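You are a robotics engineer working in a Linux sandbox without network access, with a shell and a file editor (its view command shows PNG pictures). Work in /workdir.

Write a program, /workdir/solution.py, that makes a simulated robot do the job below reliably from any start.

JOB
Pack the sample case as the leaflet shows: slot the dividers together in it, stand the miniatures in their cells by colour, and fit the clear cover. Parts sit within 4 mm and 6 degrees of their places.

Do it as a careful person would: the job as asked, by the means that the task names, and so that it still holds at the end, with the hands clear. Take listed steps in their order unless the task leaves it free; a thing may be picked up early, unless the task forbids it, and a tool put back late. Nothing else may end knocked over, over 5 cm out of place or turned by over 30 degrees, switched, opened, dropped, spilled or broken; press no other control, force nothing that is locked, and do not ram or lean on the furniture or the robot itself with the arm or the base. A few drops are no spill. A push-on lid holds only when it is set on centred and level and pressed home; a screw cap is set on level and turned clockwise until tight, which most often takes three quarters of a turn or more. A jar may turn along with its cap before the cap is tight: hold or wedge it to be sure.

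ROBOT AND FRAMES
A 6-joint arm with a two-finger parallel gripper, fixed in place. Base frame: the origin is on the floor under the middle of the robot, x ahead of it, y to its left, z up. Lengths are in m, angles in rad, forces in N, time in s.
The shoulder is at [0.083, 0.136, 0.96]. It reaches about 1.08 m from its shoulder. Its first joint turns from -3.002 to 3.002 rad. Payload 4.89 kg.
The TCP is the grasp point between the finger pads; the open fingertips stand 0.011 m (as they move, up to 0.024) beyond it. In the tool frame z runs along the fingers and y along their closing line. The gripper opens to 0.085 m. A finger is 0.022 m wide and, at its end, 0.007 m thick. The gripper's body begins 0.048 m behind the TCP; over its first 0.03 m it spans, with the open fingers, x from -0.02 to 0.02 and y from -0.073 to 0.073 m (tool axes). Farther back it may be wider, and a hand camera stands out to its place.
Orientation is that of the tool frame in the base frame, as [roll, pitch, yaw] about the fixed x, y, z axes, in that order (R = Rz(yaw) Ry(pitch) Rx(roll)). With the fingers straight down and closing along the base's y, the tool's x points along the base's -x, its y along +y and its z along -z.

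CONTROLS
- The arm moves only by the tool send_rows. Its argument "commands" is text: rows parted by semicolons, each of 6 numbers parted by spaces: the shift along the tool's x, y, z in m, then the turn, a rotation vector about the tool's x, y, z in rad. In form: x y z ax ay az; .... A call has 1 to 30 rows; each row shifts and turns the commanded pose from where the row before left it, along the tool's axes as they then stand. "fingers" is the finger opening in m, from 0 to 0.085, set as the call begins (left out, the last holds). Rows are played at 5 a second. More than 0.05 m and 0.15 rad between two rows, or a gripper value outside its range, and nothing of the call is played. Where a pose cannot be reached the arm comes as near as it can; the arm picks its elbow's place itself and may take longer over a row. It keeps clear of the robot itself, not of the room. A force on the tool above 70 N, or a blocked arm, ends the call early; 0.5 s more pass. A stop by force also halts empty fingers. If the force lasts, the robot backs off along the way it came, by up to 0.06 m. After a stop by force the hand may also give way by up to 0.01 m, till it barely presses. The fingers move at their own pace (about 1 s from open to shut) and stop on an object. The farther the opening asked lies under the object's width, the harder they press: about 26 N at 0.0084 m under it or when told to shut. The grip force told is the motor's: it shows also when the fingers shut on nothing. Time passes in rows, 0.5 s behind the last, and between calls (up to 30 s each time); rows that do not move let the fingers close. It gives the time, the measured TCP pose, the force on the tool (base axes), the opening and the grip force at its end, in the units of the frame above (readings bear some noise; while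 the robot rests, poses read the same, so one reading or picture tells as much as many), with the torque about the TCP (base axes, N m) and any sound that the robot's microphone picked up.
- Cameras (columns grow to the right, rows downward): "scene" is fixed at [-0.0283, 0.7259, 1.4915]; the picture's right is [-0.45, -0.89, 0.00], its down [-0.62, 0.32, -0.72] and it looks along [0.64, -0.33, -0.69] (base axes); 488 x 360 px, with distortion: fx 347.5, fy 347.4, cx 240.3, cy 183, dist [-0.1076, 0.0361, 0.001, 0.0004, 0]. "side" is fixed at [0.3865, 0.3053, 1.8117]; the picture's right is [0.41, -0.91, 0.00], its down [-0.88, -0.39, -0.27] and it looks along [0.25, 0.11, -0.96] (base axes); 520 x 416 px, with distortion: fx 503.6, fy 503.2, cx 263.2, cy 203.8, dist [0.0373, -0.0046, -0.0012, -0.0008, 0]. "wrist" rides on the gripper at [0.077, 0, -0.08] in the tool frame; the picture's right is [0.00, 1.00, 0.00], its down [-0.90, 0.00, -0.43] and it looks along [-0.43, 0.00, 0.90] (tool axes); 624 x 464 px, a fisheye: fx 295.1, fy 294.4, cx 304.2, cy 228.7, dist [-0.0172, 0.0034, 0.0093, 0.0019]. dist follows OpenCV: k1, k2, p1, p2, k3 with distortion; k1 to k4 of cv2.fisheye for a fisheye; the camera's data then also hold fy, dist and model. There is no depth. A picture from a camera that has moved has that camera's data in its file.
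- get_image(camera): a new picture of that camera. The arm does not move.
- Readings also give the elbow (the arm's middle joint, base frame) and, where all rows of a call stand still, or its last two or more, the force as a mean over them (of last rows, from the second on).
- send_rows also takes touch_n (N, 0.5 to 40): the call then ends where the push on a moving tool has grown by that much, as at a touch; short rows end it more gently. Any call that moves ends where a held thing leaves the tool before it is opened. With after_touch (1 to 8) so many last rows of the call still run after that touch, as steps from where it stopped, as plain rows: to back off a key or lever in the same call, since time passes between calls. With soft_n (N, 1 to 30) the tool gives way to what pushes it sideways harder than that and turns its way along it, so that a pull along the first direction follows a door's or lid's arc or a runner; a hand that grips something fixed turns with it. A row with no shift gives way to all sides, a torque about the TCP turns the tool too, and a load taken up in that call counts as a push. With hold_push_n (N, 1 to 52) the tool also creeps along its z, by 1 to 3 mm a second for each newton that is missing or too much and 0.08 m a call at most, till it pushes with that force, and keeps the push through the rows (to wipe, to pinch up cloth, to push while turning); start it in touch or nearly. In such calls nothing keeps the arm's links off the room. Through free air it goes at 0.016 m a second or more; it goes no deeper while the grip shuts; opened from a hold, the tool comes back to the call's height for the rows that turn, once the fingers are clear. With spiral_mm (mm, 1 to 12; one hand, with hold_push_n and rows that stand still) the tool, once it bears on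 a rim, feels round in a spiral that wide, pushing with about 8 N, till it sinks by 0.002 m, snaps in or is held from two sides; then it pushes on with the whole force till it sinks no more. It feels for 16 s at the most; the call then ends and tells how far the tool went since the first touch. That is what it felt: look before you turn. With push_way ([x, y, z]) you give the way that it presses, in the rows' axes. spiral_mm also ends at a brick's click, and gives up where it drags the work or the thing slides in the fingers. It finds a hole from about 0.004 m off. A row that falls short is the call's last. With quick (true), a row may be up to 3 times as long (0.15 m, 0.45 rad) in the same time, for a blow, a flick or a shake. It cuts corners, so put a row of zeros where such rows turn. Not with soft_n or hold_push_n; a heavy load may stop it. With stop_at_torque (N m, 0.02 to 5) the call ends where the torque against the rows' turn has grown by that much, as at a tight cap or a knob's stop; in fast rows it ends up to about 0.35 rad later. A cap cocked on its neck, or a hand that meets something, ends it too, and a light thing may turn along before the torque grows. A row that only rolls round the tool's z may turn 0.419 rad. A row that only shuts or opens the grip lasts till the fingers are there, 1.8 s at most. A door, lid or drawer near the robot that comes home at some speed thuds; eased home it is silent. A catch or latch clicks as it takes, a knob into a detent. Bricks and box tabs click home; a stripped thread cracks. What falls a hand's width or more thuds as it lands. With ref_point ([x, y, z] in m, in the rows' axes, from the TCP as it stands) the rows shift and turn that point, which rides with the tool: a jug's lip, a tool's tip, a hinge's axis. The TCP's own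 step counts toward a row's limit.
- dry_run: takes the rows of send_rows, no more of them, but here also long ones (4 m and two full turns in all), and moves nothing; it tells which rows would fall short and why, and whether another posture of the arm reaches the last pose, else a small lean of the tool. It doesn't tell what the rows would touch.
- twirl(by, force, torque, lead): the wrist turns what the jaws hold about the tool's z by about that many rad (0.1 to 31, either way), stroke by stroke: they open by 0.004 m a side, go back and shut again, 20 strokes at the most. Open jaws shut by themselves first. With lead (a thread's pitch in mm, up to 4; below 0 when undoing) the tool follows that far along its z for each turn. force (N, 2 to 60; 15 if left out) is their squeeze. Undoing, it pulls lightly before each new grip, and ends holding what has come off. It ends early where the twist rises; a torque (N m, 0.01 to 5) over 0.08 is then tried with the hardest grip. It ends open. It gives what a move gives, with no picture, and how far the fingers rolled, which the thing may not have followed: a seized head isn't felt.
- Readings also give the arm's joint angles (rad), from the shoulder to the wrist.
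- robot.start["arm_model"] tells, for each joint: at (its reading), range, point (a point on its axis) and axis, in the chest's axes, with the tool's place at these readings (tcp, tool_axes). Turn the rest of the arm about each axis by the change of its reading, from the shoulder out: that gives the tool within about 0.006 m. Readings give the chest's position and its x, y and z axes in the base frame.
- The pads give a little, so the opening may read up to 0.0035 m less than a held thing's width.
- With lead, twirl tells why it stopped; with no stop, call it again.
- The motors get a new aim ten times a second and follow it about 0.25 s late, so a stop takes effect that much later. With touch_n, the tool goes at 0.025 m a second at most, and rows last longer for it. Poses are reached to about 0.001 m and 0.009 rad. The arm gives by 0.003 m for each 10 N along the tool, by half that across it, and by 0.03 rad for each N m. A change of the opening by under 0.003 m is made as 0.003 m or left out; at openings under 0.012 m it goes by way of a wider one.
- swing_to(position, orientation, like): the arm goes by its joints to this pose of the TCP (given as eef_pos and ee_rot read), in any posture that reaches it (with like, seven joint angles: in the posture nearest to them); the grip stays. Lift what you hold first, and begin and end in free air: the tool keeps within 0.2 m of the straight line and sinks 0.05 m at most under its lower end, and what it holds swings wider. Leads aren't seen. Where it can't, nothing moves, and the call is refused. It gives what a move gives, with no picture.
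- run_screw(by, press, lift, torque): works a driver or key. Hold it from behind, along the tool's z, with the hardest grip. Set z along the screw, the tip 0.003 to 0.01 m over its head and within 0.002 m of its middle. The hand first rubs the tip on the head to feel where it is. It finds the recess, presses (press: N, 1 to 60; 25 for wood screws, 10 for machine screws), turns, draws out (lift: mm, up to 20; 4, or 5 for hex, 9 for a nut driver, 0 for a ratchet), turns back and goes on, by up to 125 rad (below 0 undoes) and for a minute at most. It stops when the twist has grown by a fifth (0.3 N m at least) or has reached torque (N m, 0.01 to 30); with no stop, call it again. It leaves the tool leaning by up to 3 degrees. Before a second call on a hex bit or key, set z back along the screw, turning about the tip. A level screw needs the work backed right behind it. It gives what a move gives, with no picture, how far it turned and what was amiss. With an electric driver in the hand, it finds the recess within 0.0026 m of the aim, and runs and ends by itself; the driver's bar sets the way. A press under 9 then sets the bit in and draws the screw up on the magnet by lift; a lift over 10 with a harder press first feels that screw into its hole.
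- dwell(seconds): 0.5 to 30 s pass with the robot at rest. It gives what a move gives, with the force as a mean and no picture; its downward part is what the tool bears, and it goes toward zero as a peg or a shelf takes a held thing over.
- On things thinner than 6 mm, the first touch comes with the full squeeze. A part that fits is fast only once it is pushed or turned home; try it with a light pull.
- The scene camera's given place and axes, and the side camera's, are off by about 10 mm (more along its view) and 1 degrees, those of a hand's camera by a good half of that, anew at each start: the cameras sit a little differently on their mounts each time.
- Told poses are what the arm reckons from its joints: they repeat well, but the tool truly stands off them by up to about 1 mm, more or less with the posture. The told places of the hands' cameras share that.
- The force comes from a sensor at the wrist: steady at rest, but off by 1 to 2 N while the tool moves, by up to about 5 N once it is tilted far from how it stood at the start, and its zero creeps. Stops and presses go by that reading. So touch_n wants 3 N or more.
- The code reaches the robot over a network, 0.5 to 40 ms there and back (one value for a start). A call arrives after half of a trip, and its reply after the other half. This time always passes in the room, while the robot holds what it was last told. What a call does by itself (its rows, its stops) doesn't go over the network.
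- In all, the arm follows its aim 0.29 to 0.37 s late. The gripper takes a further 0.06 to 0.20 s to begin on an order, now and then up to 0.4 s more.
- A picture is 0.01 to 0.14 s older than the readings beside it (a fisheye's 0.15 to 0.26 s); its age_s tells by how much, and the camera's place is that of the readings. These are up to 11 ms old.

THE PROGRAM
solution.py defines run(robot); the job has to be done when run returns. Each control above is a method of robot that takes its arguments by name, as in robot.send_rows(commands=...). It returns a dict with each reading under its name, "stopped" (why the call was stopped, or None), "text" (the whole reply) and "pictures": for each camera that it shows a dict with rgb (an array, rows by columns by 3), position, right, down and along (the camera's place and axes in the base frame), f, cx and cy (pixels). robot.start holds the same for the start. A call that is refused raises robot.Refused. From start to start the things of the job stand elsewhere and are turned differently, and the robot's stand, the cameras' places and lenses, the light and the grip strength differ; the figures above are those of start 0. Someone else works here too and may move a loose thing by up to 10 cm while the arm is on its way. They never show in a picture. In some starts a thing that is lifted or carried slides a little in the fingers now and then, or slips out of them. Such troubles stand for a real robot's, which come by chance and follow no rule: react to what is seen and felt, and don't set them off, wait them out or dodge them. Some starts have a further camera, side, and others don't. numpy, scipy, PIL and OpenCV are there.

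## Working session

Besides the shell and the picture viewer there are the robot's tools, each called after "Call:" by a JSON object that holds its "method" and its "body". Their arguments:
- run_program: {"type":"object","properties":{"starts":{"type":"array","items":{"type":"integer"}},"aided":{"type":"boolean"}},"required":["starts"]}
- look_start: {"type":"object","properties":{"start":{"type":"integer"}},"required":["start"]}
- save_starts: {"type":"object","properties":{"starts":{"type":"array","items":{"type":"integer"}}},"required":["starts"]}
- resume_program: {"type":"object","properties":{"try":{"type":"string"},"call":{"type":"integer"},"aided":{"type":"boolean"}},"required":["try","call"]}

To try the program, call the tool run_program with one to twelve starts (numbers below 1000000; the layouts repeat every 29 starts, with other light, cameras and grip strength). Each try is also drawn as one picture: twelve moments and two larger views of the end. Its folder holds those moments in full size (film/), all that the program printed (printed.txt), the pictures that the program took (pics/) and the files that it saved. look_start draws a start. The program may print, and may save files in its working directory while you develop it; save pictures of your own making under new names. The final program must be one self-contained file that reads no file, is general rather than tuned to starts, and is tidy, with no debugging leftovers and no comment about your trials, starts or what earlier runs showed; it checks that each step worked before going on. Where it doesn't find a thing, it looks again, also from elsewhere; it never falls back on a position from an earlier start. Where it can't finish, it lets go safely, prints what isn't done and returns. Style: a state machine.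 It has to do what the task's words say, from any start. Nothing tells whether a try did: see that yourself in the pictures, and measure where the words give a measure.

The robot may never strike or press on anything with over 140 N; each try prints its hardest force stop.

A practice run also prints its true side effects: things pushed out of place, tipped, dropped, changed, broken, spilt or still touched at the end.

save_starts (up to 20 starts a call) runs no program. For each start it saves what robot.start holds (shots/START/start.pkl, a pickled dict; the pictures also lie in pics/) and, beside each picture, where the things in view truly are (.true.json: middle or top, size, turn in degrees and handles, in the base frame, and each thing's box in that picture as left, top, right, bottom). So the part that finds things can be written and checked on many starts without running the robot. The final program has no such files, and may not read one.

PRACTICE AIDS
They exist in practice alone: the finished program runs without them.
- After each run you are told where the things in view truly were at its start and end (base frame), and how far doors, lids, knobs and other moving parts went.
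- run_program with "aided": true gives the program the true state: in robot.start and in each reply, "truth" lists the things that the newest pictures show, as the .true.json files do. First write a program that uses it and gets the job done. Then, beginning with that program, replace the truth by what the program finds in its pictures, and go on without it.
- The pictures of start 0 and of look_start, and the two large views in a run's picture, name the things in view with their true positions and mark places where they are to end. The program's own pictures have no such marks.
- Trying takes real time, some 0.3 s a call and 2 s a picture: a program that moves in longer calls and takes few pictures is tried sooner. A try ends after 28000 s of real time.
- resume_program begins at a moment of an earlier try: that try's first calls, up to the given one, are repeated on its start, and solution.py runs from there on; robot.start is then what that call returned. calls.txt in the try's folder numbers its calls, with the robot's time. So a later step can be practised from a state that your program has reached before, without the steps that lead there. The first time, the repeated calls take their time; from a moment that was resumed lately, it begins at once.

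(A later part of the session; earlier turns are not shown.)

Call:
{"method": "run_program", "body": {"starts": [27,28,29,30,31,32,33,34,35,36,37,38], "aided": true}}

```text
start 27: the program ran to its end; ended at 714 s after 414 calls; force stops 0; side effects: none; picture: runs/014_start27/film.png
truly, at the start (base frame, m): sample case middle [0.682, 0.494, 0.767], turned -175.0 degrees; long divider middle [0.94, 0.304, 0.768], turned -45.0 degrees; long divider middle [0.962, 0.326, 0.768], turned -45.0 degrees; short divider middle [0.877, 0.241, 0.768], turned -45.0 degrees; short divider middle [0.898, 0.262, 0.768], turned -45.0 degrees; short divider middle [0.919, 0.283, 0.768], turned -45.0 degrees; red miniature middle [0.44, 0.679, 0.789], turned -64.0 degrees; red miniature middle [0.304, 0.658, 0.789], turned -139.0 degrees; red miniature middle [0.5, 0.638, 0.789], turned 60.0 degrees; blue miniature middle [0.38, 0.54, 0.789], turned -153.0 degrees; blue miniature middle [0.304, 0.557, 0.789], turned -85.0 degrees; blue miniature middle [0.522, 0.572, 0.789], turned -62.0 degrees; green miniature middle [0.352, 0.716, 0.789], turned 7.0 degrees; green miniature middle [0.579, 0.652, 0.789], turned -107.0 degrees; green miniature middle [0.506, 0.418, 0.789], turned -64.0 degrees; white miniature middle [0.588, 0.817, 0.789], turned 157.0 degrees
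truly, at the end (base frame, m): sample case middle [0.682, 0.493, 0.767], turned -174.0 degrees; long divider middle [0.684, 0.471, 0.77], turned 6.0 degrees; long divider middle [0.68, 0.515, 0.77], turned 6.0 degrees; short divider middle [0.639, 0.488, 0.77], turned 96.0 degrees; short divider middle [0.725, 0.497, 0.77], turned 96.0 degrees; short divider middle [0.682, 0.493, 0.77], turned 96.0 degrees; red miniature middle [0.617, 0.487, 0.797], turned -88.0 degrees; red miniature middle [0.611, 0.53, 0.797], turned -172.0 degrees; red miniature middle [0.622, 0.443, 0.797], turned 26.0 degrees; blue miniature middle [0.662, 0.49, 0.797], turned -176.0 degrees; blue miniature middle [0.657, 0.534, 0.797], turned -115.0 degrees; blue miniature middle [0.665, 0.448, 0.797], turned -92.0 degrees; green miniature middle [0.7, 0.54, 0.797], turned -25.0 degrees; green miniature middle [0.704, 0.497, 0.797], turned -137.0 degrees; green miniature middle [0.709, 0.452, 0.797], turned -86.0 degrees; white miniature middle [0.745, 0.544, 0.797], turned 137.0 degrees
drops {}
The case is packed and covered.
calls 414 pics 87 real 646 repeats {'surveyNone': 3, 'calibrateNone': 2, 'carry0': 2, 'carry1': 2, 'carry2': 2, 'carry3': 3, 'carry4': 2, 'approach15': 2, 'choose15': 2}

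start 28: the program ran to its end; ended at 683 s after 377 calls; force stops 0; side effects: none; picture: runs/014_start28/film.png
truly, at the start (base frame, m): sample case middle [0.633, 0.538, 0.767], turned 142.0 degrees; long divider middle [0.87, 0.375, 0.768], turned -45.0 degrees; long divider middle [0.891, 0.396, 0.768], turned -45.0 degrees; short divider middle [0.806, 0.311, 0.768], turned -45.0 degrees; short divider middle [0.827, 0.332, 0.768], turned -45.0 degrees; short divider middle [0.849, 0.354, 0.768], turned -45.0 degrees; red miniature middle [0.384, 0.718, 0.789], turned -12.0 degrees; red miniature middle [0.262, 0.666, 0.789], turned -49.0 degrees; red miniature middle [0.508, 0.627, 0.789], turned -97.0 degrees; blue miniature middle [0.232, 0.749, 0.789], turned 105.0 degrees; blue miniature middle [0.246, 0.594, 0.789], turned -50.0 degrees; blue miniature middle [0.438, 0.778, 0.789], turned -34.0 degrees; green miniature middle [0.349, 0.79, 0.789], turned -128.0 degrees; green miniature middle [0.565, 0.704, 0.789], turned 172.0 degrees; green miniature middle [0.395, 0.578, 0.789], turned 50.0 degrees; white miniature middle [0.484, 0.9, 0.789], turned -174.0 degrees
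truly, at the end (base frame, m): sample case middle [0.634, 0.539, 0.767], turned 143.0 degrees; long divider middle [0.621, 0.521, 0.77], turned -37.0 degrees; long divider middle [0.648, 0.556, 0.77], turned -37.0 degrees; short divider middle [0.669, 0.512, 0.77], turned 52.0 degrees; short divider middle [0.634, 0.538, 0.77], turned 53.0 degrees; short divider middle [0.599, 0.566, 0.77], turned 52.0 degrees; red miniature middle [0.582, 0.58, 0.797], turned -40.0 degrees; red miniature middle [0.609, 0.615, 0.797], turned -84.0 degrees; red miniature middle [0.554, 0.544, 0.797], turned -114.0 degrees; blue miniature middle [0.644, 0.588, 0.797], turned 66.0 degrees; blue miniature middle [0.617, 0.553, 0.797], turned -85.0 degrees; blue miniature middle [0.59, 0.517, 0.797], turned -62.0 degrees; green miniature middle [0.679, 0.562, 0.797], turned -160.0 degrees; green miniature middle [0.625, 0.491, 0.797], turned 155.0 degrees; green miniature middle [0.652, 0.527, 0.797], turned 28.0 degrees; white miniature middle [0.714, 0.535, 0.797], turned 159.0 degrees
drops {}
The case is packed and covered.
calls 377 pics 70 real 585 repeats {'surveyNone': 2, 'carry0': 2, 'carry1': 2, 'carry2': 2, 'carry3': 2, 'carry4': 2, 'approach10': 2, 'choose10': 2, 'approach14': 2, 'choose14': 2}

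start 29: the program ran to its end; ended at 1103 s after 652 calls; force stops 0; side effects: none; picture: runs/014_start29/film.png
truly, at the start (base frame, m): sample case middle [0.655, 0.373, 0.767], turned 109.0 degrees; long divider middle [0.935, 0.309, 0.768], turned -45.0 degrees; long divider middle [0.962, 0.326, 0.768], turned -45.0 degrees; short divider middle [0.877, 0.241, 0.768], turned -45.0 degrees; short divider middle [0.898, 0.262, 0.768], turned -45.0 degrees; short divider middle [0.919, 0.283, 0.768], turned -45.0 degrees; red miniature middle [0.584, 0.626, 0.789], turned 144.0 degrees; red miniature middle [0.332, 0.69, 0.789], turned 51.0 degrees; red miniature middle [0.562, 0.508, 0.789], turned 58.0 degrees; blue miniature middle [0.326, 0.58, 0.789], turned -39.0 degrees; blue miniature middle [0.379, 0.499, 0.789], turned -74.0 degrees; blue miniature middle [0.469, 0.642, 0.789], turned -63.0 degrees; green miniature middle [0.519, 0.693, 0.789], turned -127.0 degrees; green miniature middle [0.728, 0.515, 0.789], turned -108.0 degrees; green miniature middle [0.523, 0.577, 0.789], turned -57.0 degrees; white miniature middle [0.434, 0.759, 0.789], turned -20.0 degrees
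truly, at the end (base frame, m): sample case middle [0.654, 0.371, 0.767], turned 108.0 degrees; long divider middle [0.632, 0.365, 0.77], turned 107.0 degrees; long divider middle [0.674, 0.378, 0.77], turned 107.0 degrees; short divider middle [0.654, 0.371, 0.77], turned 17.0 degrees; short divider middle [0.64, 0.413, 0.77], turned 17.0 degrees; short divider middle [0.666, 0.33, 0.77], turned 18.0 degrees; red miniature middle [0.635, 0.434, 0.797], turned 127.0 degrees; red miniature middle [0.677, 0.447, 0.797], turned 16.0 degrees; red miniature middle [0.592, 0.42, 0.797], turned 46.0 degrees; blue miniature middle [0.69, 0.404, 0.797], turned -86.0 degrees; blue miniature middle [0.606, 0.378, 0.797], turned -113.0 degrees; blue miniature middle [0.648, 0.393, 0.797], turned -102.0 degrees; green miniature middle [0.703, 0.363, 0.797], turned -169.0 degrees; green miniature middle [0.617, 0.337, 0.797], turned -128.0 degrees; green miniature middle [0.662, 0.351, 0.797], turned -91.0 degrees; white miniature middle [0.716, 0.321, 0.797], turned -66.0 degrees
drops {}
The case is packed and covered.
calls 652 pics 142 real 928 repeats {'surveyNone': 2, 'carry0': 2, 'carry1': 3, 'square_up1': 2, 'slot_in1': 2, 'carry2': 3, 'carry3': 2, 'approach4': 4, 'take4': 4, 'carry4': 17, 'survey4': 7, 'take_stock4': 7, 'read_rack4': 3, 'choose4': 4, 'square_up4': 7, 'slot_in4': 5, 'seek_case4': 3, 'set_aside4': 2}

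start 30: the program ran to its end; ended at 664 s after 370 calls; force stops 0; side effects: none; picture: runs/014_start30/film.png
truly, at the start (base frame, m): sample case middle [0.616, 0.464, 0.767], turned 27.0 degrees; long divider middle [0.87, 0.375, 0.768], turned -45.0 degrees; long divider middle [0.891, 0.396, 0.768], turned -45.0 degrees; short divider middle [0.806, 0.311, 0.768], turned -45.0 degrees; short divider middle [0.827, 0.333, 0.768], turned -45.0 degrees; short divider middle [0.848, 0.354, 0.768], turned -45.0 degrees; red miniature middle [0.385, 0.691, 0.789], turned 82.0 degrees; red miniature middle [0.298, 0.681, 0.789], turned -10.0 degrees; red miniature middle [0.573, 0.635, 0.789], turned 114.0 degrees; blue miniature middle [0.247, 0.589, 0.789], turned 24.0 degrees; blue miniature middle [0.305, 0.546, 0.789], turned 73.0 degrees; blue miniature middle [0.529, 0.819, 0.789], turned -11.0 degrees; green miniature middle [0.339, 0.749, 0.789], turned -36.0 degrees; green miniature middle [0.492, 0.727, 0.789], turned -45.0 degrees; green miniature middle [0.492, 0.556, 0.789], turned 100.0 degrees; white miniature middle [0.469, 0.865, 0.789], turned 179.0 degrees
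truly, at the end (base frame, m): sample case middle [0.614, 0.464, 0.767], turned 28.0 degrees; long divider middle [0.624, 0.444, 0.77], turned 27.0 degrees; long divider middle [0.604, 0.483, 0.77], turned 27.0 degrees; short divider middle [0.614, 0.463, 0.77], turned 117.0 degrees; short divider middle [0.575, 0.444, 0.77], turned 117.0 degrees; short divider middle [0.653, 0.484, 0.77], turned 117.0 degrees; red miniature middle [0.557, 0.435, 0.797], turned 45.0 degrees; red miniature middle [0.535, 0.472, 0.797], turned -54.0 degrees; red miniature middle [0.577, 0.395, 0.797], turned 91.0 degrees; blue miniature middle [0.575, 0.493, 0.797], turned -21.0 degrees; blue miniature middle [0.616, 0.416, 0.797], turned 34.0 degrees; blue miniature middle [0.594, 0.453, 0.797], turned -44.0 degrees; green miniature middle [0.615, 0.514, 0.797], turned -79.0 degrees; green miniature middle [0.634, 0.474, 0.797], turned -78.0 degrees; green miniature middle [0.654, 0.435, 0.797], turned 74.0 degrees; white miniature middle [0.652, 0.535, 0.797], turned 157.0 degrees
drops {}
The case is packed and covered.
calls 370 pics 68 real 588 repeats {'surveyNone': 2, 'carry0': 2, 'carry1': 2, 'carry2': 2, 'carry3': 2, 'carry4': 2}

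start 31: the program ran to its end; ended at 717 s after 395 calls; force stops 0; side effects: none; picture: runs/014_start31/film.png
truly, at the start (base frame, m): sample case middle [0.611, 0.4, 0.767], turned -69.0 degrees; long divider middle [0.869, 0.305, 0.768], turned -45.0 degrees; long divider middle [0.891, 0.325, 0.768], turned -45.0 degrees; short divider middle [0.806, 0.24, 0.768], turned -45.0 degrees; short divider middle [0.827, 0.262, 0.768], turned -45.0 degrees; short divider middle [0.849, 0.283, 0.768], turned -45.0 degrees; red miniature middle [0.394, 0.634, 0.789], turned -21.0 degrees; red miniature middle [0.28, 0.593, 0.789], turned 111.0 degrees; red miniature middle [0.491, 0.54, 0.789], turned -93.0 degrees; blue miniature middle [0.238, 0.648, 0.789], turned -97.0 degrees; blue miniature middle [0.327, 0.446, 0.789], turned -9.0 degrees; blue miniature middle [0.521, 0.73, 0.789], turned -154.0 degrees; green miniature middle [0.363, 0.706, 0.789], turned 154.0 degrees; green miniature middle [0.544, 0.596, 0.789], turned -50.0 degrees; green miniature middle [0.448, 0.477, 0.789], turned -15.0 degrees; white miniature middle [0.438, 0.825, 0.789], turned 29.0 degrees
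truly, at the end (base frame, m): sample case middle [0.613, 0.399, 0.767], turned -69.0 degrees; long divider middle [0.592, 0.391, 0.77], turned 111.0 degrees; long divider middle [0.633, 0.406, 0.77], turned 111.0 degrees; short divider middle [0.613, 0.398, 0.77], turned 20.0 degrees; short divider middle [0.597, 0.439, 0.77], turned 20.0 degrees; short divider middle [0.628, 0.357, 0.77], turned 20.0 degrees; red miniature middle [0.59, 0.461, 0.797], turned -48.0 degrees; red miniature middle [0.631, 0.477, 0.797], turned 77.0 degrees; red miniature middle [0.549, 0.445, 0.797], turned -109.0 degrees; blue miniature middle [0.646, 0.435, 0.797], turned -152.0 degrees; blue miniature middle [0.564, 0.404, 0.797], turned -47.0 degrees; blue miniature middle [0.606, 0.42, 0.797], turned 169.0 degrees; green miniature middle [0.662, 0.394, 0.797], turned 107.0 degrees; green miniature middle [0.621, 0.378, 0.797], turned -81.0 degrees; green miniature middle [0.58, 0.364, 0.797], turned -46.0 degrees; white miniature middle [0.678, 0.354, 0.797], turned -16.0 degrees
drops {}
The case is packed and covered.
calls 395 pics 77 real 640 repeats {'surveyNone': 3, 'take_stockNone': 2, 'carry0': 2, 'carry1': 2, 'carry2': 3, 'carry3': 2, 'carry4': 2, 'approach13': 2, 'choose13': 2}

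start 32: the program ran to its end; ended at 767 s after 433 calls; force stops 0; side effects: none; picture: runs/014_start32/film.png
truly, at the start (base frame, m): sample case middle [0.671, 0.369, 0.767], turned 12.0 degrees; long divider middle [0.94, 0.304, 0.768], turned -45.0 degrees; long divider middle [0.962, 0.326, 0.768], turned -45.0 degrees; short divider middle [0.877, 0.241, 0.768], turned -45.0 degrees; short divider middle [0.898, 0.262, 0.768], turned -45.0 degrees; short divider middle [0.919, 0.283, 0.768], turned -45.0 degrees; red miniature middle [0.452, 0.69, 0.789], turned -93.0 degrees; red miniature middle [0.308, 0.573, 0.789], turned -44.0 degrees; red miniature middle [0.623, 0.55, 0.789], turned -11.0 degrees; blue miniature middle [0.324, 0.642, 0.789], turned 40.0 degrees; blue miniature middle [0.374, 0.498, 0.789], turned -39.0 degrees; blue miniature middle [0.528, 0.615, 0.789], turned 10.0 degrees; green miniature middle [0.499, 0.75, 0.789], turned 42.0 degrees; green miniature middle [0.641, 0.627, 0.789], turned -33.0 degrees; green miniature middle [0.543, 0.522, 0.789], turned -61.0 degrees; white miniature middle [0.394, 0.73, 0.789], turned -49.0 degrees
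truly, at the end (base frame, m): sample case middle [0.669, 0.37, 0.767], turned 13.0 degrees; long divider middle [0.673, 0.349, 0.77], turned 13.0 degrees; long divider middle [0.664, 0.391, 0.77], turned -167.0 degrees; short divider middle [0.669, 0.37, 0.77], turned 103.0 degrees; short divider middle [0.626, 0.36, 0.77], turned 103.0 degrees; short divider middle [0.711, 0.38, 0.77], turned 103.0 degrees; red miniature middle [0.595, 0.4, 0.797], turned -125.0 degrees; red miniature middle [0.606, 0.356, 0.797], turned -88.0 degrees; red miniature middle [0.615, 0.313, 0.797], turned -42.0 degrees; blue miniature middle [0.638, 0.409, 0.797], turned 1.0 degrees; blue miniature middle [0.648, 0.366, 0.797], turned -82.0 degrees; blue miniature middle [0.657, 0.324, 0.797], turned -28.0 degrees; green miniature middle [0.682, 0.419, 0.797], turned 11.0 degrees; green miniature middle [0.69, 0.377, 0.797], turned -66.0 degrees; green miniature middle [0.7, 0.332, 0.797], turned -95.0 degrees; white miniature middle [0.724, 0.429, 0.797], turned -85.0 degrees
drops {}
The case is packed and covered.
calls 433 pics 98 real 666 repeats {'surveyNone': 6, 'take_stockNone': 5, 'carry0': 2, 'carry1': 2, 'carry2': 3, 'carry3': 2, 'carry4': 2, 'approach13': 2, 'choose13': 2}

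start 33: the program ran to its end; ended at 670 s after 382 calls; force stops 0; side effects: none; picture: runs/014_start33/film.png
truly, at the start (base frame, m): sample case middle [0.654, 0.435, 0.767], turned -99.0 degrees; long divider middle [0.87, 0.304, 0.768], turned -45.0 degrees; long divider middle [0.891, 0.326, 0.768], turned -45.0 degrees; short divider middle [0.806, 0.241, 0.768], turned -45.0 degrees; short divider middle [0.827, 0.262, 0.768], turned -45.0 degrees; short divider middle [0.848, 0.283, 0.768], turned -45.0 degrees; red miniature middle [0.435, 0.623, 0.789], turned -122.0 degrees; red miniature middle [0.288, 0.667, 0.789], turned 13.0 degrees; red miniature middle [0.46, 0.54, 0.789], turned -134.0 degrees; blue miniature middle [0.232, 0.587, 0.789], turned -94.0 degrees; blue miniature middle [0.309, 0.487, 0.789], turned -40.0 degrees; blue miniature middle [0.515, 0.659, 0.789], turned -79.0 degrees; green miniature middle [0.414, 0.717, 0.789], turned 19.0 degrees; green miniature middle [0.565, 0.576, 0.789], turned 71.0 degrees; green miniature middle [0.48, 0.372, 0.789], turned -53.0 degrees; white miniature middle [0.524, 0.735, 0.789], turned -137.0 degrees
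truly, at the end (base frame, m): sample case middle [0.655, 0.436, 0.767], turned -99.0 degrees; long divider middle [0.633, 0.44, 0.77], turned 82.0 degrees; long divider middle [0.677, 0.433, 0.77], turned 81.0 degrees; short divider middle [0.655, 0.436, 0.77], turned -9.0 degrees; short divider middle [0.649, 0.393, 0.77], turned -9.0 degrees; short divider middle [0.662, 0.479, 0.77], turned -9.0 degrees; red miniature middle [0.666, 0.502, 0.797], turned -145.0 degrees; red miniature middle [0.709, 0.495, 0.797], turned -37.0 degrees; red miniature middle [0.623, 0.51, 0.797], turned -151.0 degrees; blue miniature middle [0.702, 0.452, 0.797], turned -146.0 degrees; blue miniature middle [0.659, 0.459, 0.797], turned -82.0 degrees; blue miniature middle [0.617, 0.465, 0.797], turned -97.0 degrees; green miniature middle [0.695, 0.408, 0.797], turned -24.0 degrees; green miniature middle [0.653, 0.415, 0.797], turned 43.0 degrees; green miniature middle [0.609, 0.42, 0.797], turned -73.0 degrees; white miniature middle [0.689, 0.365, 0.797], turned -173.0 degrees
drops {}
The case is packed and covered.
calls 382 pics 69 real 577 repeats {'surveyNone': 2, 'carry0': 2, 'carry1': 2, 'carry2': 3, 'carry3': 2, 'carry4': 2}

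start 34: the program ran to its end; ended at 840 s after 478 calls; force stops 0; side effects: none; picture: runs/014_start34/film.png
truly, at the start (base frame, m): sample case middle [0.509, 0.453, 0.767], turned 42.0 degrees; long divider middle [0.799, 0.375, 0.768], turned -45.0 degrees; long divider middle [0.82, 0.396, 0.768], turned -45.0 degrees; short divider middle [0.735, 0.311, 0.768], turned -45.0 degrees; short divider middle [0.757, 0.332, 0.768], turned -45.0 degrees; short divider middle [0.778, 0.354, 0.768], turned -46.0 degrees; red miniature middle [0.334, 0.699, 0.789], turned 156.0 degrees; red miniature middle [0.193, 0.729, 0.789], turned -53.0 degrees; red miniature middle [0.441, 0.616, 0.789], turned 101.0 degrees; blue miniature middle [0.179, 0.61, 0.789], turned -49.0 degrees; blue miniature middle [0.24, 0.536, 0.789], turned 161.0 degrees; blue miniature middle [0.409, 0.776, 0.789], turned -137.0 degrees; green miniature middle [0.259, 0.781, 0.789], turned -124.0 degrees; green miniature middle [0.521, 0.641, 0.789], turned -133.0 degrees; green miniature middle [0.335, 0.544, 0.789], turned 66.0 degrees; white miniature middle [0.35, 0.862, 0.789], turned -31.0 degrees
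truly, at the end (base frame, m): sample case middle [0.51, 0.452, 0.767], turned 41.0 degrees; long divider middle [0.524, 0.435, 0.77], turned 41.0 degrees; long divider middle [0.495, 0.468, 0.77], turned 41.0 degrees; short divider middle [0.51, 0.452, 0.77], turned -49.0 degrees; short divider middle [0.476, 0.423, 0.77], turned -49.0 degrees; short divider middle [0.543, 0.48, 0.77], turned -49.0 degrees; red miniature middle [0.462, 0.409, 0.797], turned 113.0 degrees; red miniature middle [0.433, 0.442, 0.797], turned -92.0 degrees; red miniature middle [0.49, 0.376, 0.797], turned 68.0 degrees; blue miniature middle [0.465, 0.471, 0.797], turned -88.0 degrees; blue miniature middle [0.522, 0.405, 0.797], turned 78.0 degrees; blue miniature middle [0.494, 0.439, 0.797], turned -177.0 degrees; green miniature middle [0.498, 0.5, 0.797], turned -159.0 degrees; green miniature middle [0.556, 0.434, 0.797], turned -164.0 degrees; green miniature middle [0.528, 0.467, 0.797], turned 43.0 degrees; white miniature middle [0.53, 0.529, 0.797], turned -62.0 degrees
drops {}
The case is packed and covered.
calls 478 pics 104 real 758 repeats {'surveyNone': 2, 'carry0': 2, 'carry1': 2, 'carry2': 2, 'carry3': 2, 'carry4': 2, 'approach8': 2, 'take8': 2, 'carry8': 2, 'choose8': 2, 'approach11': 2, 'take11': 2, 'carry11': 2, 'choose11': 2, 'approach14': 2, 'take14': 2, 'carry14': 2, 'choose14': 2}

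start 35: the program ran to its end; ended at 693 s after 387 calls; force stops 0; side effects: none; picture: runs/014_start35/film.png
truly, at the start (base frame, m): sample case middle [0.673, 0.43, 0.767], turned 128.0 degrees; long divider middle [0.87, 0.304, 0.768], turned -45.0 degrees; long divider middle [0.891, 0.326, 0.768], turned -45.0 degrees; short divider middle [0.806, 0.241, 0.768], turned -45.0 degrees; short divider middle [0.827, 0.262, 0.768], turned -45.0 degrees; short divider middle [0.848, 0.283, 0.768], turned -45.0 degrees; red miniature middle [0.385, 0.638, 0.789], turned 55.0 degrees; red miniature middle [0.274, 0.661, 0.789], turned -14.0 degrees; red miniature middle [0.494, 0.553, 0.789], turned -57.0 degrees; blue miniature middle [0.235, 0.55, 0.789], turned -52.0 degrees; blue miniature middle [0.289, 0.494, 0.789], turned 129.0 degrees; blue miniature middle [0.571, 0.756, 0.789], turned 60.0 degrees; green miniature middle [0.309, 0.757, 0.789], turned 137.0 degrees; green miniature middle [0.606, 0.576, 0.789], turned -125.0 degrees; green miniature middle [0.386, 0.462, 0.789], turned -95.0 degrees; white miniature middle [0.502, 0.714, 0.789], turned 61.0 degrees
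truly, at the end (base frame, m): sample case middle [0.674, 0.429, 0.767], turned 129.0 degrees; long divider middle [0.657, 0.415, 0.77], turned -51.0 degrees; long divider middle [0.691, 0.442, 0.77], turned -51.0 degrees; short divider middle [0.702, 0.394, 0.77], turned 38.0 degrees; short divider middle [0.674, 0.428, 0.77], turned 39.0 degrees; short divider middle [0.647, 0.462, 0.77], turned 39.0 degrees; red miniature middle [0.633, 0.481, 0.797], turned 16.0 degrees; red miniature middle [0.668, 0.508, 0.797], turned -62.0 degrees; red miniature middle [0.599, 0.453, 0.797], turned -85.0 degrees; blue miniature middle [0.696, 0.473, 0.797], turned -100.0 degrees; blue miniature middle [0.662, 0.446, 0.797], turned 84.0 degrees; blue miniature middle [0.626, 0.417, 0.797], turned 28.0 degrees; green miniature middle [0.723, 0.438, 0.797], turned 89.0 degrees; green miniature middle [0.654, 0.385, 0.797], turned -147.0 degrees; green miniature middle [0.69, 0.411, 0.797], turned -125.0 degrees; white miniature middle [0.75, 0.405, 0.797], turned 27.0 degrees
drops {}
The case is packed and covered.
calls 387 pics 69 real 593 repeats {'surveyNone': 2, 'carry0': 2, 'carry1': 2, 'carry2': 2, 'carry3': 2, 'carry4': 3}

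start 36: the program ran to its end; ended at 863 s after 473 calls; force stops 0; side effects: none; picture: runs/014_start36/film.png
truly, at the start (base frame, m): sample case middle [0.69, 0.529, 0.767], turned 110.0 degrees; long divider middle [0.907, 0.408, 0.768], turned -45.0 degrees; long divider middle [0.926, 0.431, 0.768], turned -45.0 degrees; short divider middle [0.841, 0.346, 0.768], turned -45.0 degrees; short divider middle [0.863, 0.368, 0.768], turned -45.0 degrees; short divider middle [0.884, 0.389, 0.768], turned -45.0 degrees; red miniature middle [0.526, 0.706, 0.789], turned -13.0 degrees; red miniature middle [0.298, 0.67, 0.789], turned 6.0 degrees; red miniature middle [0.463, 0.655, 0.789], turned -115.0 degrees; blue miniature middle [0.226, 0.723, 0.789], turned -80.0 degrees; blue miniature middle [0.419, 0.594, 0.789], turned 78.0 degrees; blue miniature middle [0.536, 0.787, 0.789], turned -25.0 degrees; green miniature middle [0.327, 0.836, 0.789], turned -2.0 degrees; green miniature middle [0.593, 0.739, 0.789], turned 68.0 degrees; green miniature middle [0.491, 0.436, 0.789], turned -164.0 degrees; white miniature middle [0.442, 0.836, 0.789], turned -13.0 degrees
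truly, at the end (base frame, m): sample case middle [0.691, 0.528, 0.767], turned 111.0 degrees; long divider middle [0.671, 0.521, 0.77], turned 111.0 degrees; long divider middle [0.712, 0.536, 0.77], turned 111.0 degrees; short divider middle [0.706, 0.487, 0.77], turned 20.0 degrees; short divider middle [0.691, 0.528, 0.77], turned 21.0 degrees; short divider middle [0.676, 0.569, 0.77], turned 21.0 degrees; red miniature middle [0.627, 0.573, 0.797], turned -33.0 degrees; red miniature middle [0.71, 0.606, 0.797], turned -28.0 degrees; red miniature middle [0.669, 0.59, 0.797], turned -138.0 degrees; blue miniature middle [0.726, 0.564, 0.797], turned -121.0 degrees; blue miniature middle [0.643, 0.535, 0.797], turned 55.0 degrees; blue miniature middle [0.684, 0.549, 0.797], turned -48.0 degrees; green miniature middle [0.741, 0.525, 0.797], turned -38.0 degrees; green miniature middle [0.699, 0.508, 0.797], turned 49.0 degrees; green miniature middle [0.658, 0.491, 0.797], turned -174.0 degrees; white miniature middle [0.756, 0.483, 0.797], turned -58.0 degrees
drops {}
The case is packed and covered.
calls 473 pics 88 real 715 repeats {'surveyNone': 2, 'carry0': 2, 'approach1': 2, 'take1': 2, 'carry1': 10, 'square_up1': 6, 'slot_in1': 5, 'choose1': 2, 'carry2': 2, 'carry3': 2, 'carry4': 2, 'approach14': 2, 'choose14': 2, 'approach15': 3, 'choose15': 3}

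start 37: the program ran to its end; ended at 739 s after 406 calls; force stops 0; side effects: none; picture: runs/014_start37/film.png
truly, at the start (base frame, m): sample case middle [0.727, 0.364, 0.767], turned 108.0 degrees; long divider middle [0.94, 0.234, 0.768], turned -45.0 degrees; long divider middle [0.962, 0.255, 0.768], turned -45.0 degrees; short divider middle [0.877, 0.17, 0.768], turned -45.0 degrees; short divider middle [0.898, 0.191, 0.768], turned -45.0 degrees; short divider middle [0.919, 0.212, 0.768], turned -45.0 degrees; red miniature middle [0.46, 0.444, 0.789], turned 173.0 degrees; red miniature middle [0.327, 0.616, 0.789], turned -1.0 degrees; red miniature middle [0.577, 0.3, 0.789], turned -115.0 degrees; blue miniature middle [0.248, 0.548, 0.789], turned 132.0 degrees; blue miniature middle [0.333, 0.427, 0.789], turned -127.0 degrees; blue miniature middle [0.606, 0.616, 0.789], turned 0.0 degrees; green miniature middle [0.425, 0.687, 0.789], turned -131.0 degrees; green miniature middle [0.66, 0.526, 0.789], turned -70.0 degrees; green miniature middle [0.508, 0.395, 0.789], turned -91.0 degrees; white miniature middle [0.558, 0.663, 0.789], turned 82.0 degrees
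truly, at the end (base frame, m): sample case middle [0.727, 0.363, 0.767], turned 108.0 degrees; long divider middle [0.707, 0.357, 0.77], turned 108.0 degrees; long divider middle [0.749, 0.371, 0.77], turned 108.0 degrees; short divider middle [0.741, 0.322, 0.77], turned 18.0 degrees; short divider middle [0.714, 0.405, 0.77], turned 18.0 degrees; short divider middle [0.727, 0.364, 0.77], turned 18.0 degrees; red miniature middle [0.708, 0.427, 0.797], turned 143.0 degrees; red miniature middle [0.749, 0.44, 0.797], turned -50.0 degrees; red miniature middle [0.665, 0.412, 0.797], turned -127.0 degrees; blue miniature middle [0.762, 0.398, 0.797], turned 79.0 degrees; blue miniature middle [0.721, 0.384, 0.797], turned -166.0 degrees; blue miniature middle [0.679, 0.371, 0.797], turned -30.0 degrees; green miniature middle [0.778, 0.357, 0.797], turned -174.0 degrees; green miniature middle [0.735, 0.342, 0.797], turned -93.0 degrees; green miniature middle [0.693, 0.329, 0.797], turned -114.0 degrees; white miniature middle [0.79, 0.314, 0.797], turned 47.0 degrees
drops {}
The case is packed and covered.
calls 406 pics 82 real 625 repeats {'surveyNone': 2, 'carry0': 2, 'carry1': 2, 'carry2': 3, 'carry3': 2, 'carry4': 2, 'approach14': 2, 'choose14': 2, 'approach15': 2, 'choose15': 2, 'approach17': 2, 'choose17': 3}

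start 38: the program ran to its end; ended at 663 s after 375 calls; force stops 0; side effects: none; picture: runs/014_start38/film.png
truly, at the start (base frame, m): sample case middle [0.648, 0.289, 0.767], turned -43.0 degrees; long divider middle [0.905, 0.198, 0.768], turned -45.0 degrees; long divider middle [0.926, 0.219, 0.768], turned -45.0 degrees; short divider middle [0.841, 0.134, 0.768], turned -45.0 degrees; short divider middle [0.863, 0.156, 0.768], turned -45.0 degrees; short divider middle [0.884, 0.177, 0.768], turned -45.0 degrees; red miniature middle [0.445, 0.511, 0.789], turned 54.0 degrees; red miniature middle [0.398, 0.638, 0.789], turned -39.0 degrees; red miniature middle [0.64, 0.467, 0.789], turned -67.0 degrees; blue miniature middle [0.269, 0.483, 0.789], turned -166.0 degrees; blue miniature middle [0.3, 0.395, 0.789], turned 175.0 degrees; blue miniature middle [0.583, 0.618, 0.789], turned -144.0 degrees; green miniature middle [0.339, 0.588, 0.789], turned -47.0 degrees; green miniature middle [0.497, 0.548, 0.789], turned 92.0 degrees; green miniature middle [0.474, 0.327, 0.789], turned 173.0 degrees; white miniature middle [0.459, 0.689, 0.789], turned 134.0 degrees
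truly, at the end (base frame, m): sample case middle [0.649, 0.289, 0.767], turned -42.0 degrees; long divider middle [0.634, 0.274, 0.77], turned -42.0 degrees; long divider middle [0.664, 0.306, 0.77], turned -42.0 degrees; short divider middle [0.649, 0.289, 0.77], turned 48.0 degrees; short divider middle [0.617, 0.319, 0.77], turned 47.0 degrees; short divider middle [0.681, 0.26, 0.77], turned 47.0 degrees; red miniature middle [0.6, 0.334, 0.797], turned 19.0 degrees; red miniature middle [0.629, 0.367, 0.797], turned -83.0 degrees; red miniature middle [0.572, 0.301, 0.797], turned -88.0 degrees; blue miniature middle [0.663, 0.336, 0.797], turned 145.0 degrees; blue miniature middle [0.603, 0.271, 0.797], turned 134.0 degrees; blue miniature middle [0.634, 0.305, 0.797], turned -176.0 degrees; green miniature middle [0.696, 0.308, 0.797], turned -94.0 degrees; green miniature middle [0.666, 0.275, 0.797], turned 58.0 degrees; green miniature middle [0.636, 0.242, 0.797], turned 152.0 degrees; white miniature middle [0.729, 0.279, 0.797], turned 92.0 degrees
drops {}
The case is packed and covered.
calls 375 pics 69 real 579 repeats {'surveyNone': 2, 'carry0': 2, 'carry1': 2, 'carry2': 2, 'carry3': 2, 'carry4': 2, 'approach10': 2, 'choose10': 2}
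```

```bash
cd /workdir/dev && ls -la && wc -l p*.py && cat mk.sh f.sh n.sh inj.sh && ls /workdir /workdir/runs 2>/dev/null | head -60
```

```text
total 328
drwxr-xr-x 2 agent agent  4096 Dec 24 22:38 .
drwxr-xr-x 8 agent agent  4096 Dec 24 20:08 ..
-rwxr-xr-x 1 agent agent    53 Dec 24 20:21 build.sh
-rw-r--r-- 1 agent agent   264 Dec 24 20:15 cal0.npy
-rw-r--r-- 1 agent agent  2170 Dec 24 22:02 data.py
-rw-r--r-- 1 agent agent  4510 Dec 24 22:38 devtail.py
-rw-r--r-- 1 agent agent   373 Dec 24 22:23 ed.py
-rwxr-xr-x 1 agent agent   427 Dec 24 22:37 f.sh
-rw-r--r-- 1 agent agent  3837 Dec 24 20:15 fit0.py
-rw-r--r-- 1 agent agent  1960 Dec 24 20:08 geo.py
-rwxr-xr-x 1 agent agent   136 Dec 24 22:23 inj.sh
-rwxr-xr-x 1 agent agent   339 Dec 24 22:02 mk.sh
-rw-r--r-- 1 agent agent   879 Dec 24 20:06 mont.py
-rw-r--r-- 1 agent agent  1581 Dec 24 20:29 mounts.pkl
-rwxr-xr-x 1 agent agent   333 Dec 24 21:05 n.sh
-rw-r--r-- 1 agent agent  1653 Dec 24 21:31 ov.py
-rw-r--r-- 1 agent agent  7266 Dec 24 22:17 p1_arm.py
-rw-r--r-- 1 agent agent 15630 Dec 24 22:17 p2_eye.py
-rw-r--r-- 1 agent agent  9016 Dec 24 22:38 p3_find.py
-rw-r--r-- 1 agent agent  4538 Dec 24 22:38 p3b_fallen.py
-rw-r--r-- 1 agent agent  6008 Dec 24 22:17 p4_old.py
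-rw-r--r-- 1 agent agent  7833 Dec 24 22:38 p4_plan.py
-rw-r--r-- 1 agent agent 29874 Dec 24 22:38 p5_job.py
-rw-r--r-- 1 agent agent 22298 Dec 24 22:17 p5_old.py
-rw-r--r-- 1 agent agent   351 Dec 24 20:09 sh.py
-rw-r--r-- 1 agent agent   676 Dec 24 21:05 slides.py
-rw-r--r-- 1 agent agent   802 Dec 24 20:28 t1.py
-rw-r--r-- 1 agent agent  1062 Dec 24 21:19 t10.py
-rw-r--r-- 1 agent agent  1656 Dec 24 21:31 t11.py
-rw-r--r-- 1 agent agent   963 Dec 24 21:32 t12.py
-rw-r--r-- 1 agent agent  1979 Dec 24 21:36 t13.py
-rw-r--r-- 1 agent agent   972 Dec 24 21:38 t14.py
-rw-r--r-- 1 agent agent   689 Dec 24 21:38 t15.py
-rw-r--r-- 1 agent agent  1458 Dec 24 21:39 t16.py
-rw-r--r-- 1 agent agent  1323 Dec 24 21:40 t17.py
-rw-r--r-- 1 agent agent  2061 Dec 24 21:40 t18.py
-rw-r--r-- 1 agent agent   980 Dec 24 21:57 t19.py
-rw-r--r-- 1 agent agent  1201 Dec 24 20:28 t2.py
-rw-r--r-- 1 agent agent   361 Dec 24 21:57 t20.py
-rw-r--r-- 1 agent agent  1424 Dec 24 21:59 t21.py
-rw-r--r-- 1 agent agent  1175 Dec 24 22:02 t22.py
-rw-r--r-- 1 agent agent  1205 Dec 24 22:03 t23.py
-rw-r--r-- 1 agent agent  1296 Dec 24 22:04 t24.py
-rw-r--r-- 1 agent agent  1421 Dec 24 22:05 t25.py
-rw-r--r-- 1 agent agent  1035 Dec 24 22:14 t26.py
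-rw-r--r-- 1 agent agent   931 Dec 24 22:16 t27.py
-rw-r--r-- 1 agent agent  1690 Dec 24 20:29 t3.py
-rw-r--r-- 1 agent agent   626 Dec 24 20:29 t4.py
-rw-r--r-- 1 agent agent  2351 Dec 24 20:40 t5.py
-rw-r--r-- 1 agent agent  1601 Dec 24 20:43 t6.py
-rw-r--r-- 1 agent agent   861 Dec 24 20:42 t7.py
-rw-r--r-- 1 agent agent  1349 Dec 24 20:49 t8.py
-rw-r--r-- 1 agent agent   680 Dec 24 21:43 t9.py
-rw-r--r-- 1 agent agent   933 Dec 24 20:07 tab.py
-rw-r--r-- 1 agent agent  1309 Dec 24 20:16 v1.py
-rw-r--r-- 1 agent agent   657 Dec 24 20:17 v2.py
-rw-r--r-- 1 agent agent  2272 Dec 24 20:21 x_data.py
-rw-r--r-- 1 agent agent  4374 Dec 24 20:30 x_div.py
-rw-r--r-- 1 agent agent  1587 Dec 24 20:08 xlib.py
   209 p1_arm.py
   327 p2_eye.py
   192 p3_find.py
    87 p3b_fallen.py
   129 p4_old.py
   171 p4_plan.py
   576 p5_job.py
   446 p5_old.py
  2137 total
#!/bin/sh
cd /workdir/dev; if [ "$1" = final ]; then cat p1_arm.py p2_eye.py p3_find.py p3b_fallen.py p4_plan.py p5_job.py > ../solution.py; else cat p1_arm.py p2_eye.py p3_find.py p3b_fallen.py p4_plan.py p5_job.py devtail.py > ../solution.py; fi; cd /workdir/tmp; python3 -c "exec(open('../solution.py').read())" && wc -l ../solution.py
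#!/bin/sh
# usage: f.sh run step : the gist of one step
awk -v s="$2" '/^STATE/{on=($3==s)} on' /workdir/runs/$1/notes.txt | grep -E "STATE|fallen|grasp|INJECT|stopped|ease_down|'fingers': 0.0}|heard" | sed -e 's/stopped in row \([0-9]*\): the force on the tool changed.*/TOUCH r\1/' -e "s/{'touch_n': \([0-9.]*\)}/t\1/" -e 's/  */ /g' -e 's/^STATE \([a-z_]*\).*/@\1/' | cut -c1-110 | awk '/^@/{printf "%s ",$0; next} {print}'
#!/bin/sh
# usage: n.sh run 'start pattern' count [occurrence]
awk -v p="$2" -v n="$3" -v o="${4:-1}" '$0~p && !f {k++; if(k==o) f=1} f && c<n {print; c++}' /workdir/runs/$1/notes.txt | sed -e 's/stopped in row \([0-9]*\): the force on the tool changed.*/TOUCH r\1/' -e "s/{'touch_n': \([0-9.]*\)}/t\1/" -e 's/  */ /g' | cut -c1-150
#!/bin/sh
# usage: inj.sh 'INJECT expr' salt
sed -i "s/^INJECT=.*/INJECT=$1; SALT=${2:-0}/" /workdir/dev/devtail.py; /workdir/dev/mk.sh
/workdir:
dev
pics
runs
shots
solution.py
start0
tmp

/workdir/runs:
002_start1
004_start0
005_start0
006_start10
006_start15
006_start18
006_start19
006_start2
006_start24
006_start6
006_start7
007_start12
007_start22
008_start15
008_start22
009_start15
009_start2
009_start22
009_start6
010_start15
010_start2
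010_start22
010_start6
011_start0
011_start1
011_start10
011_start11
011_start3
011_start4
011_start5
011_start7
011_start8
011_start9
012_start0
012_start11
012_start13
012_start14
012_start16
012_start17
012_start20
012_start21
012_start3
012_start5
012_start7
012_start8
013_start14
013_start23
013_start25
013_start26
014_start27
```

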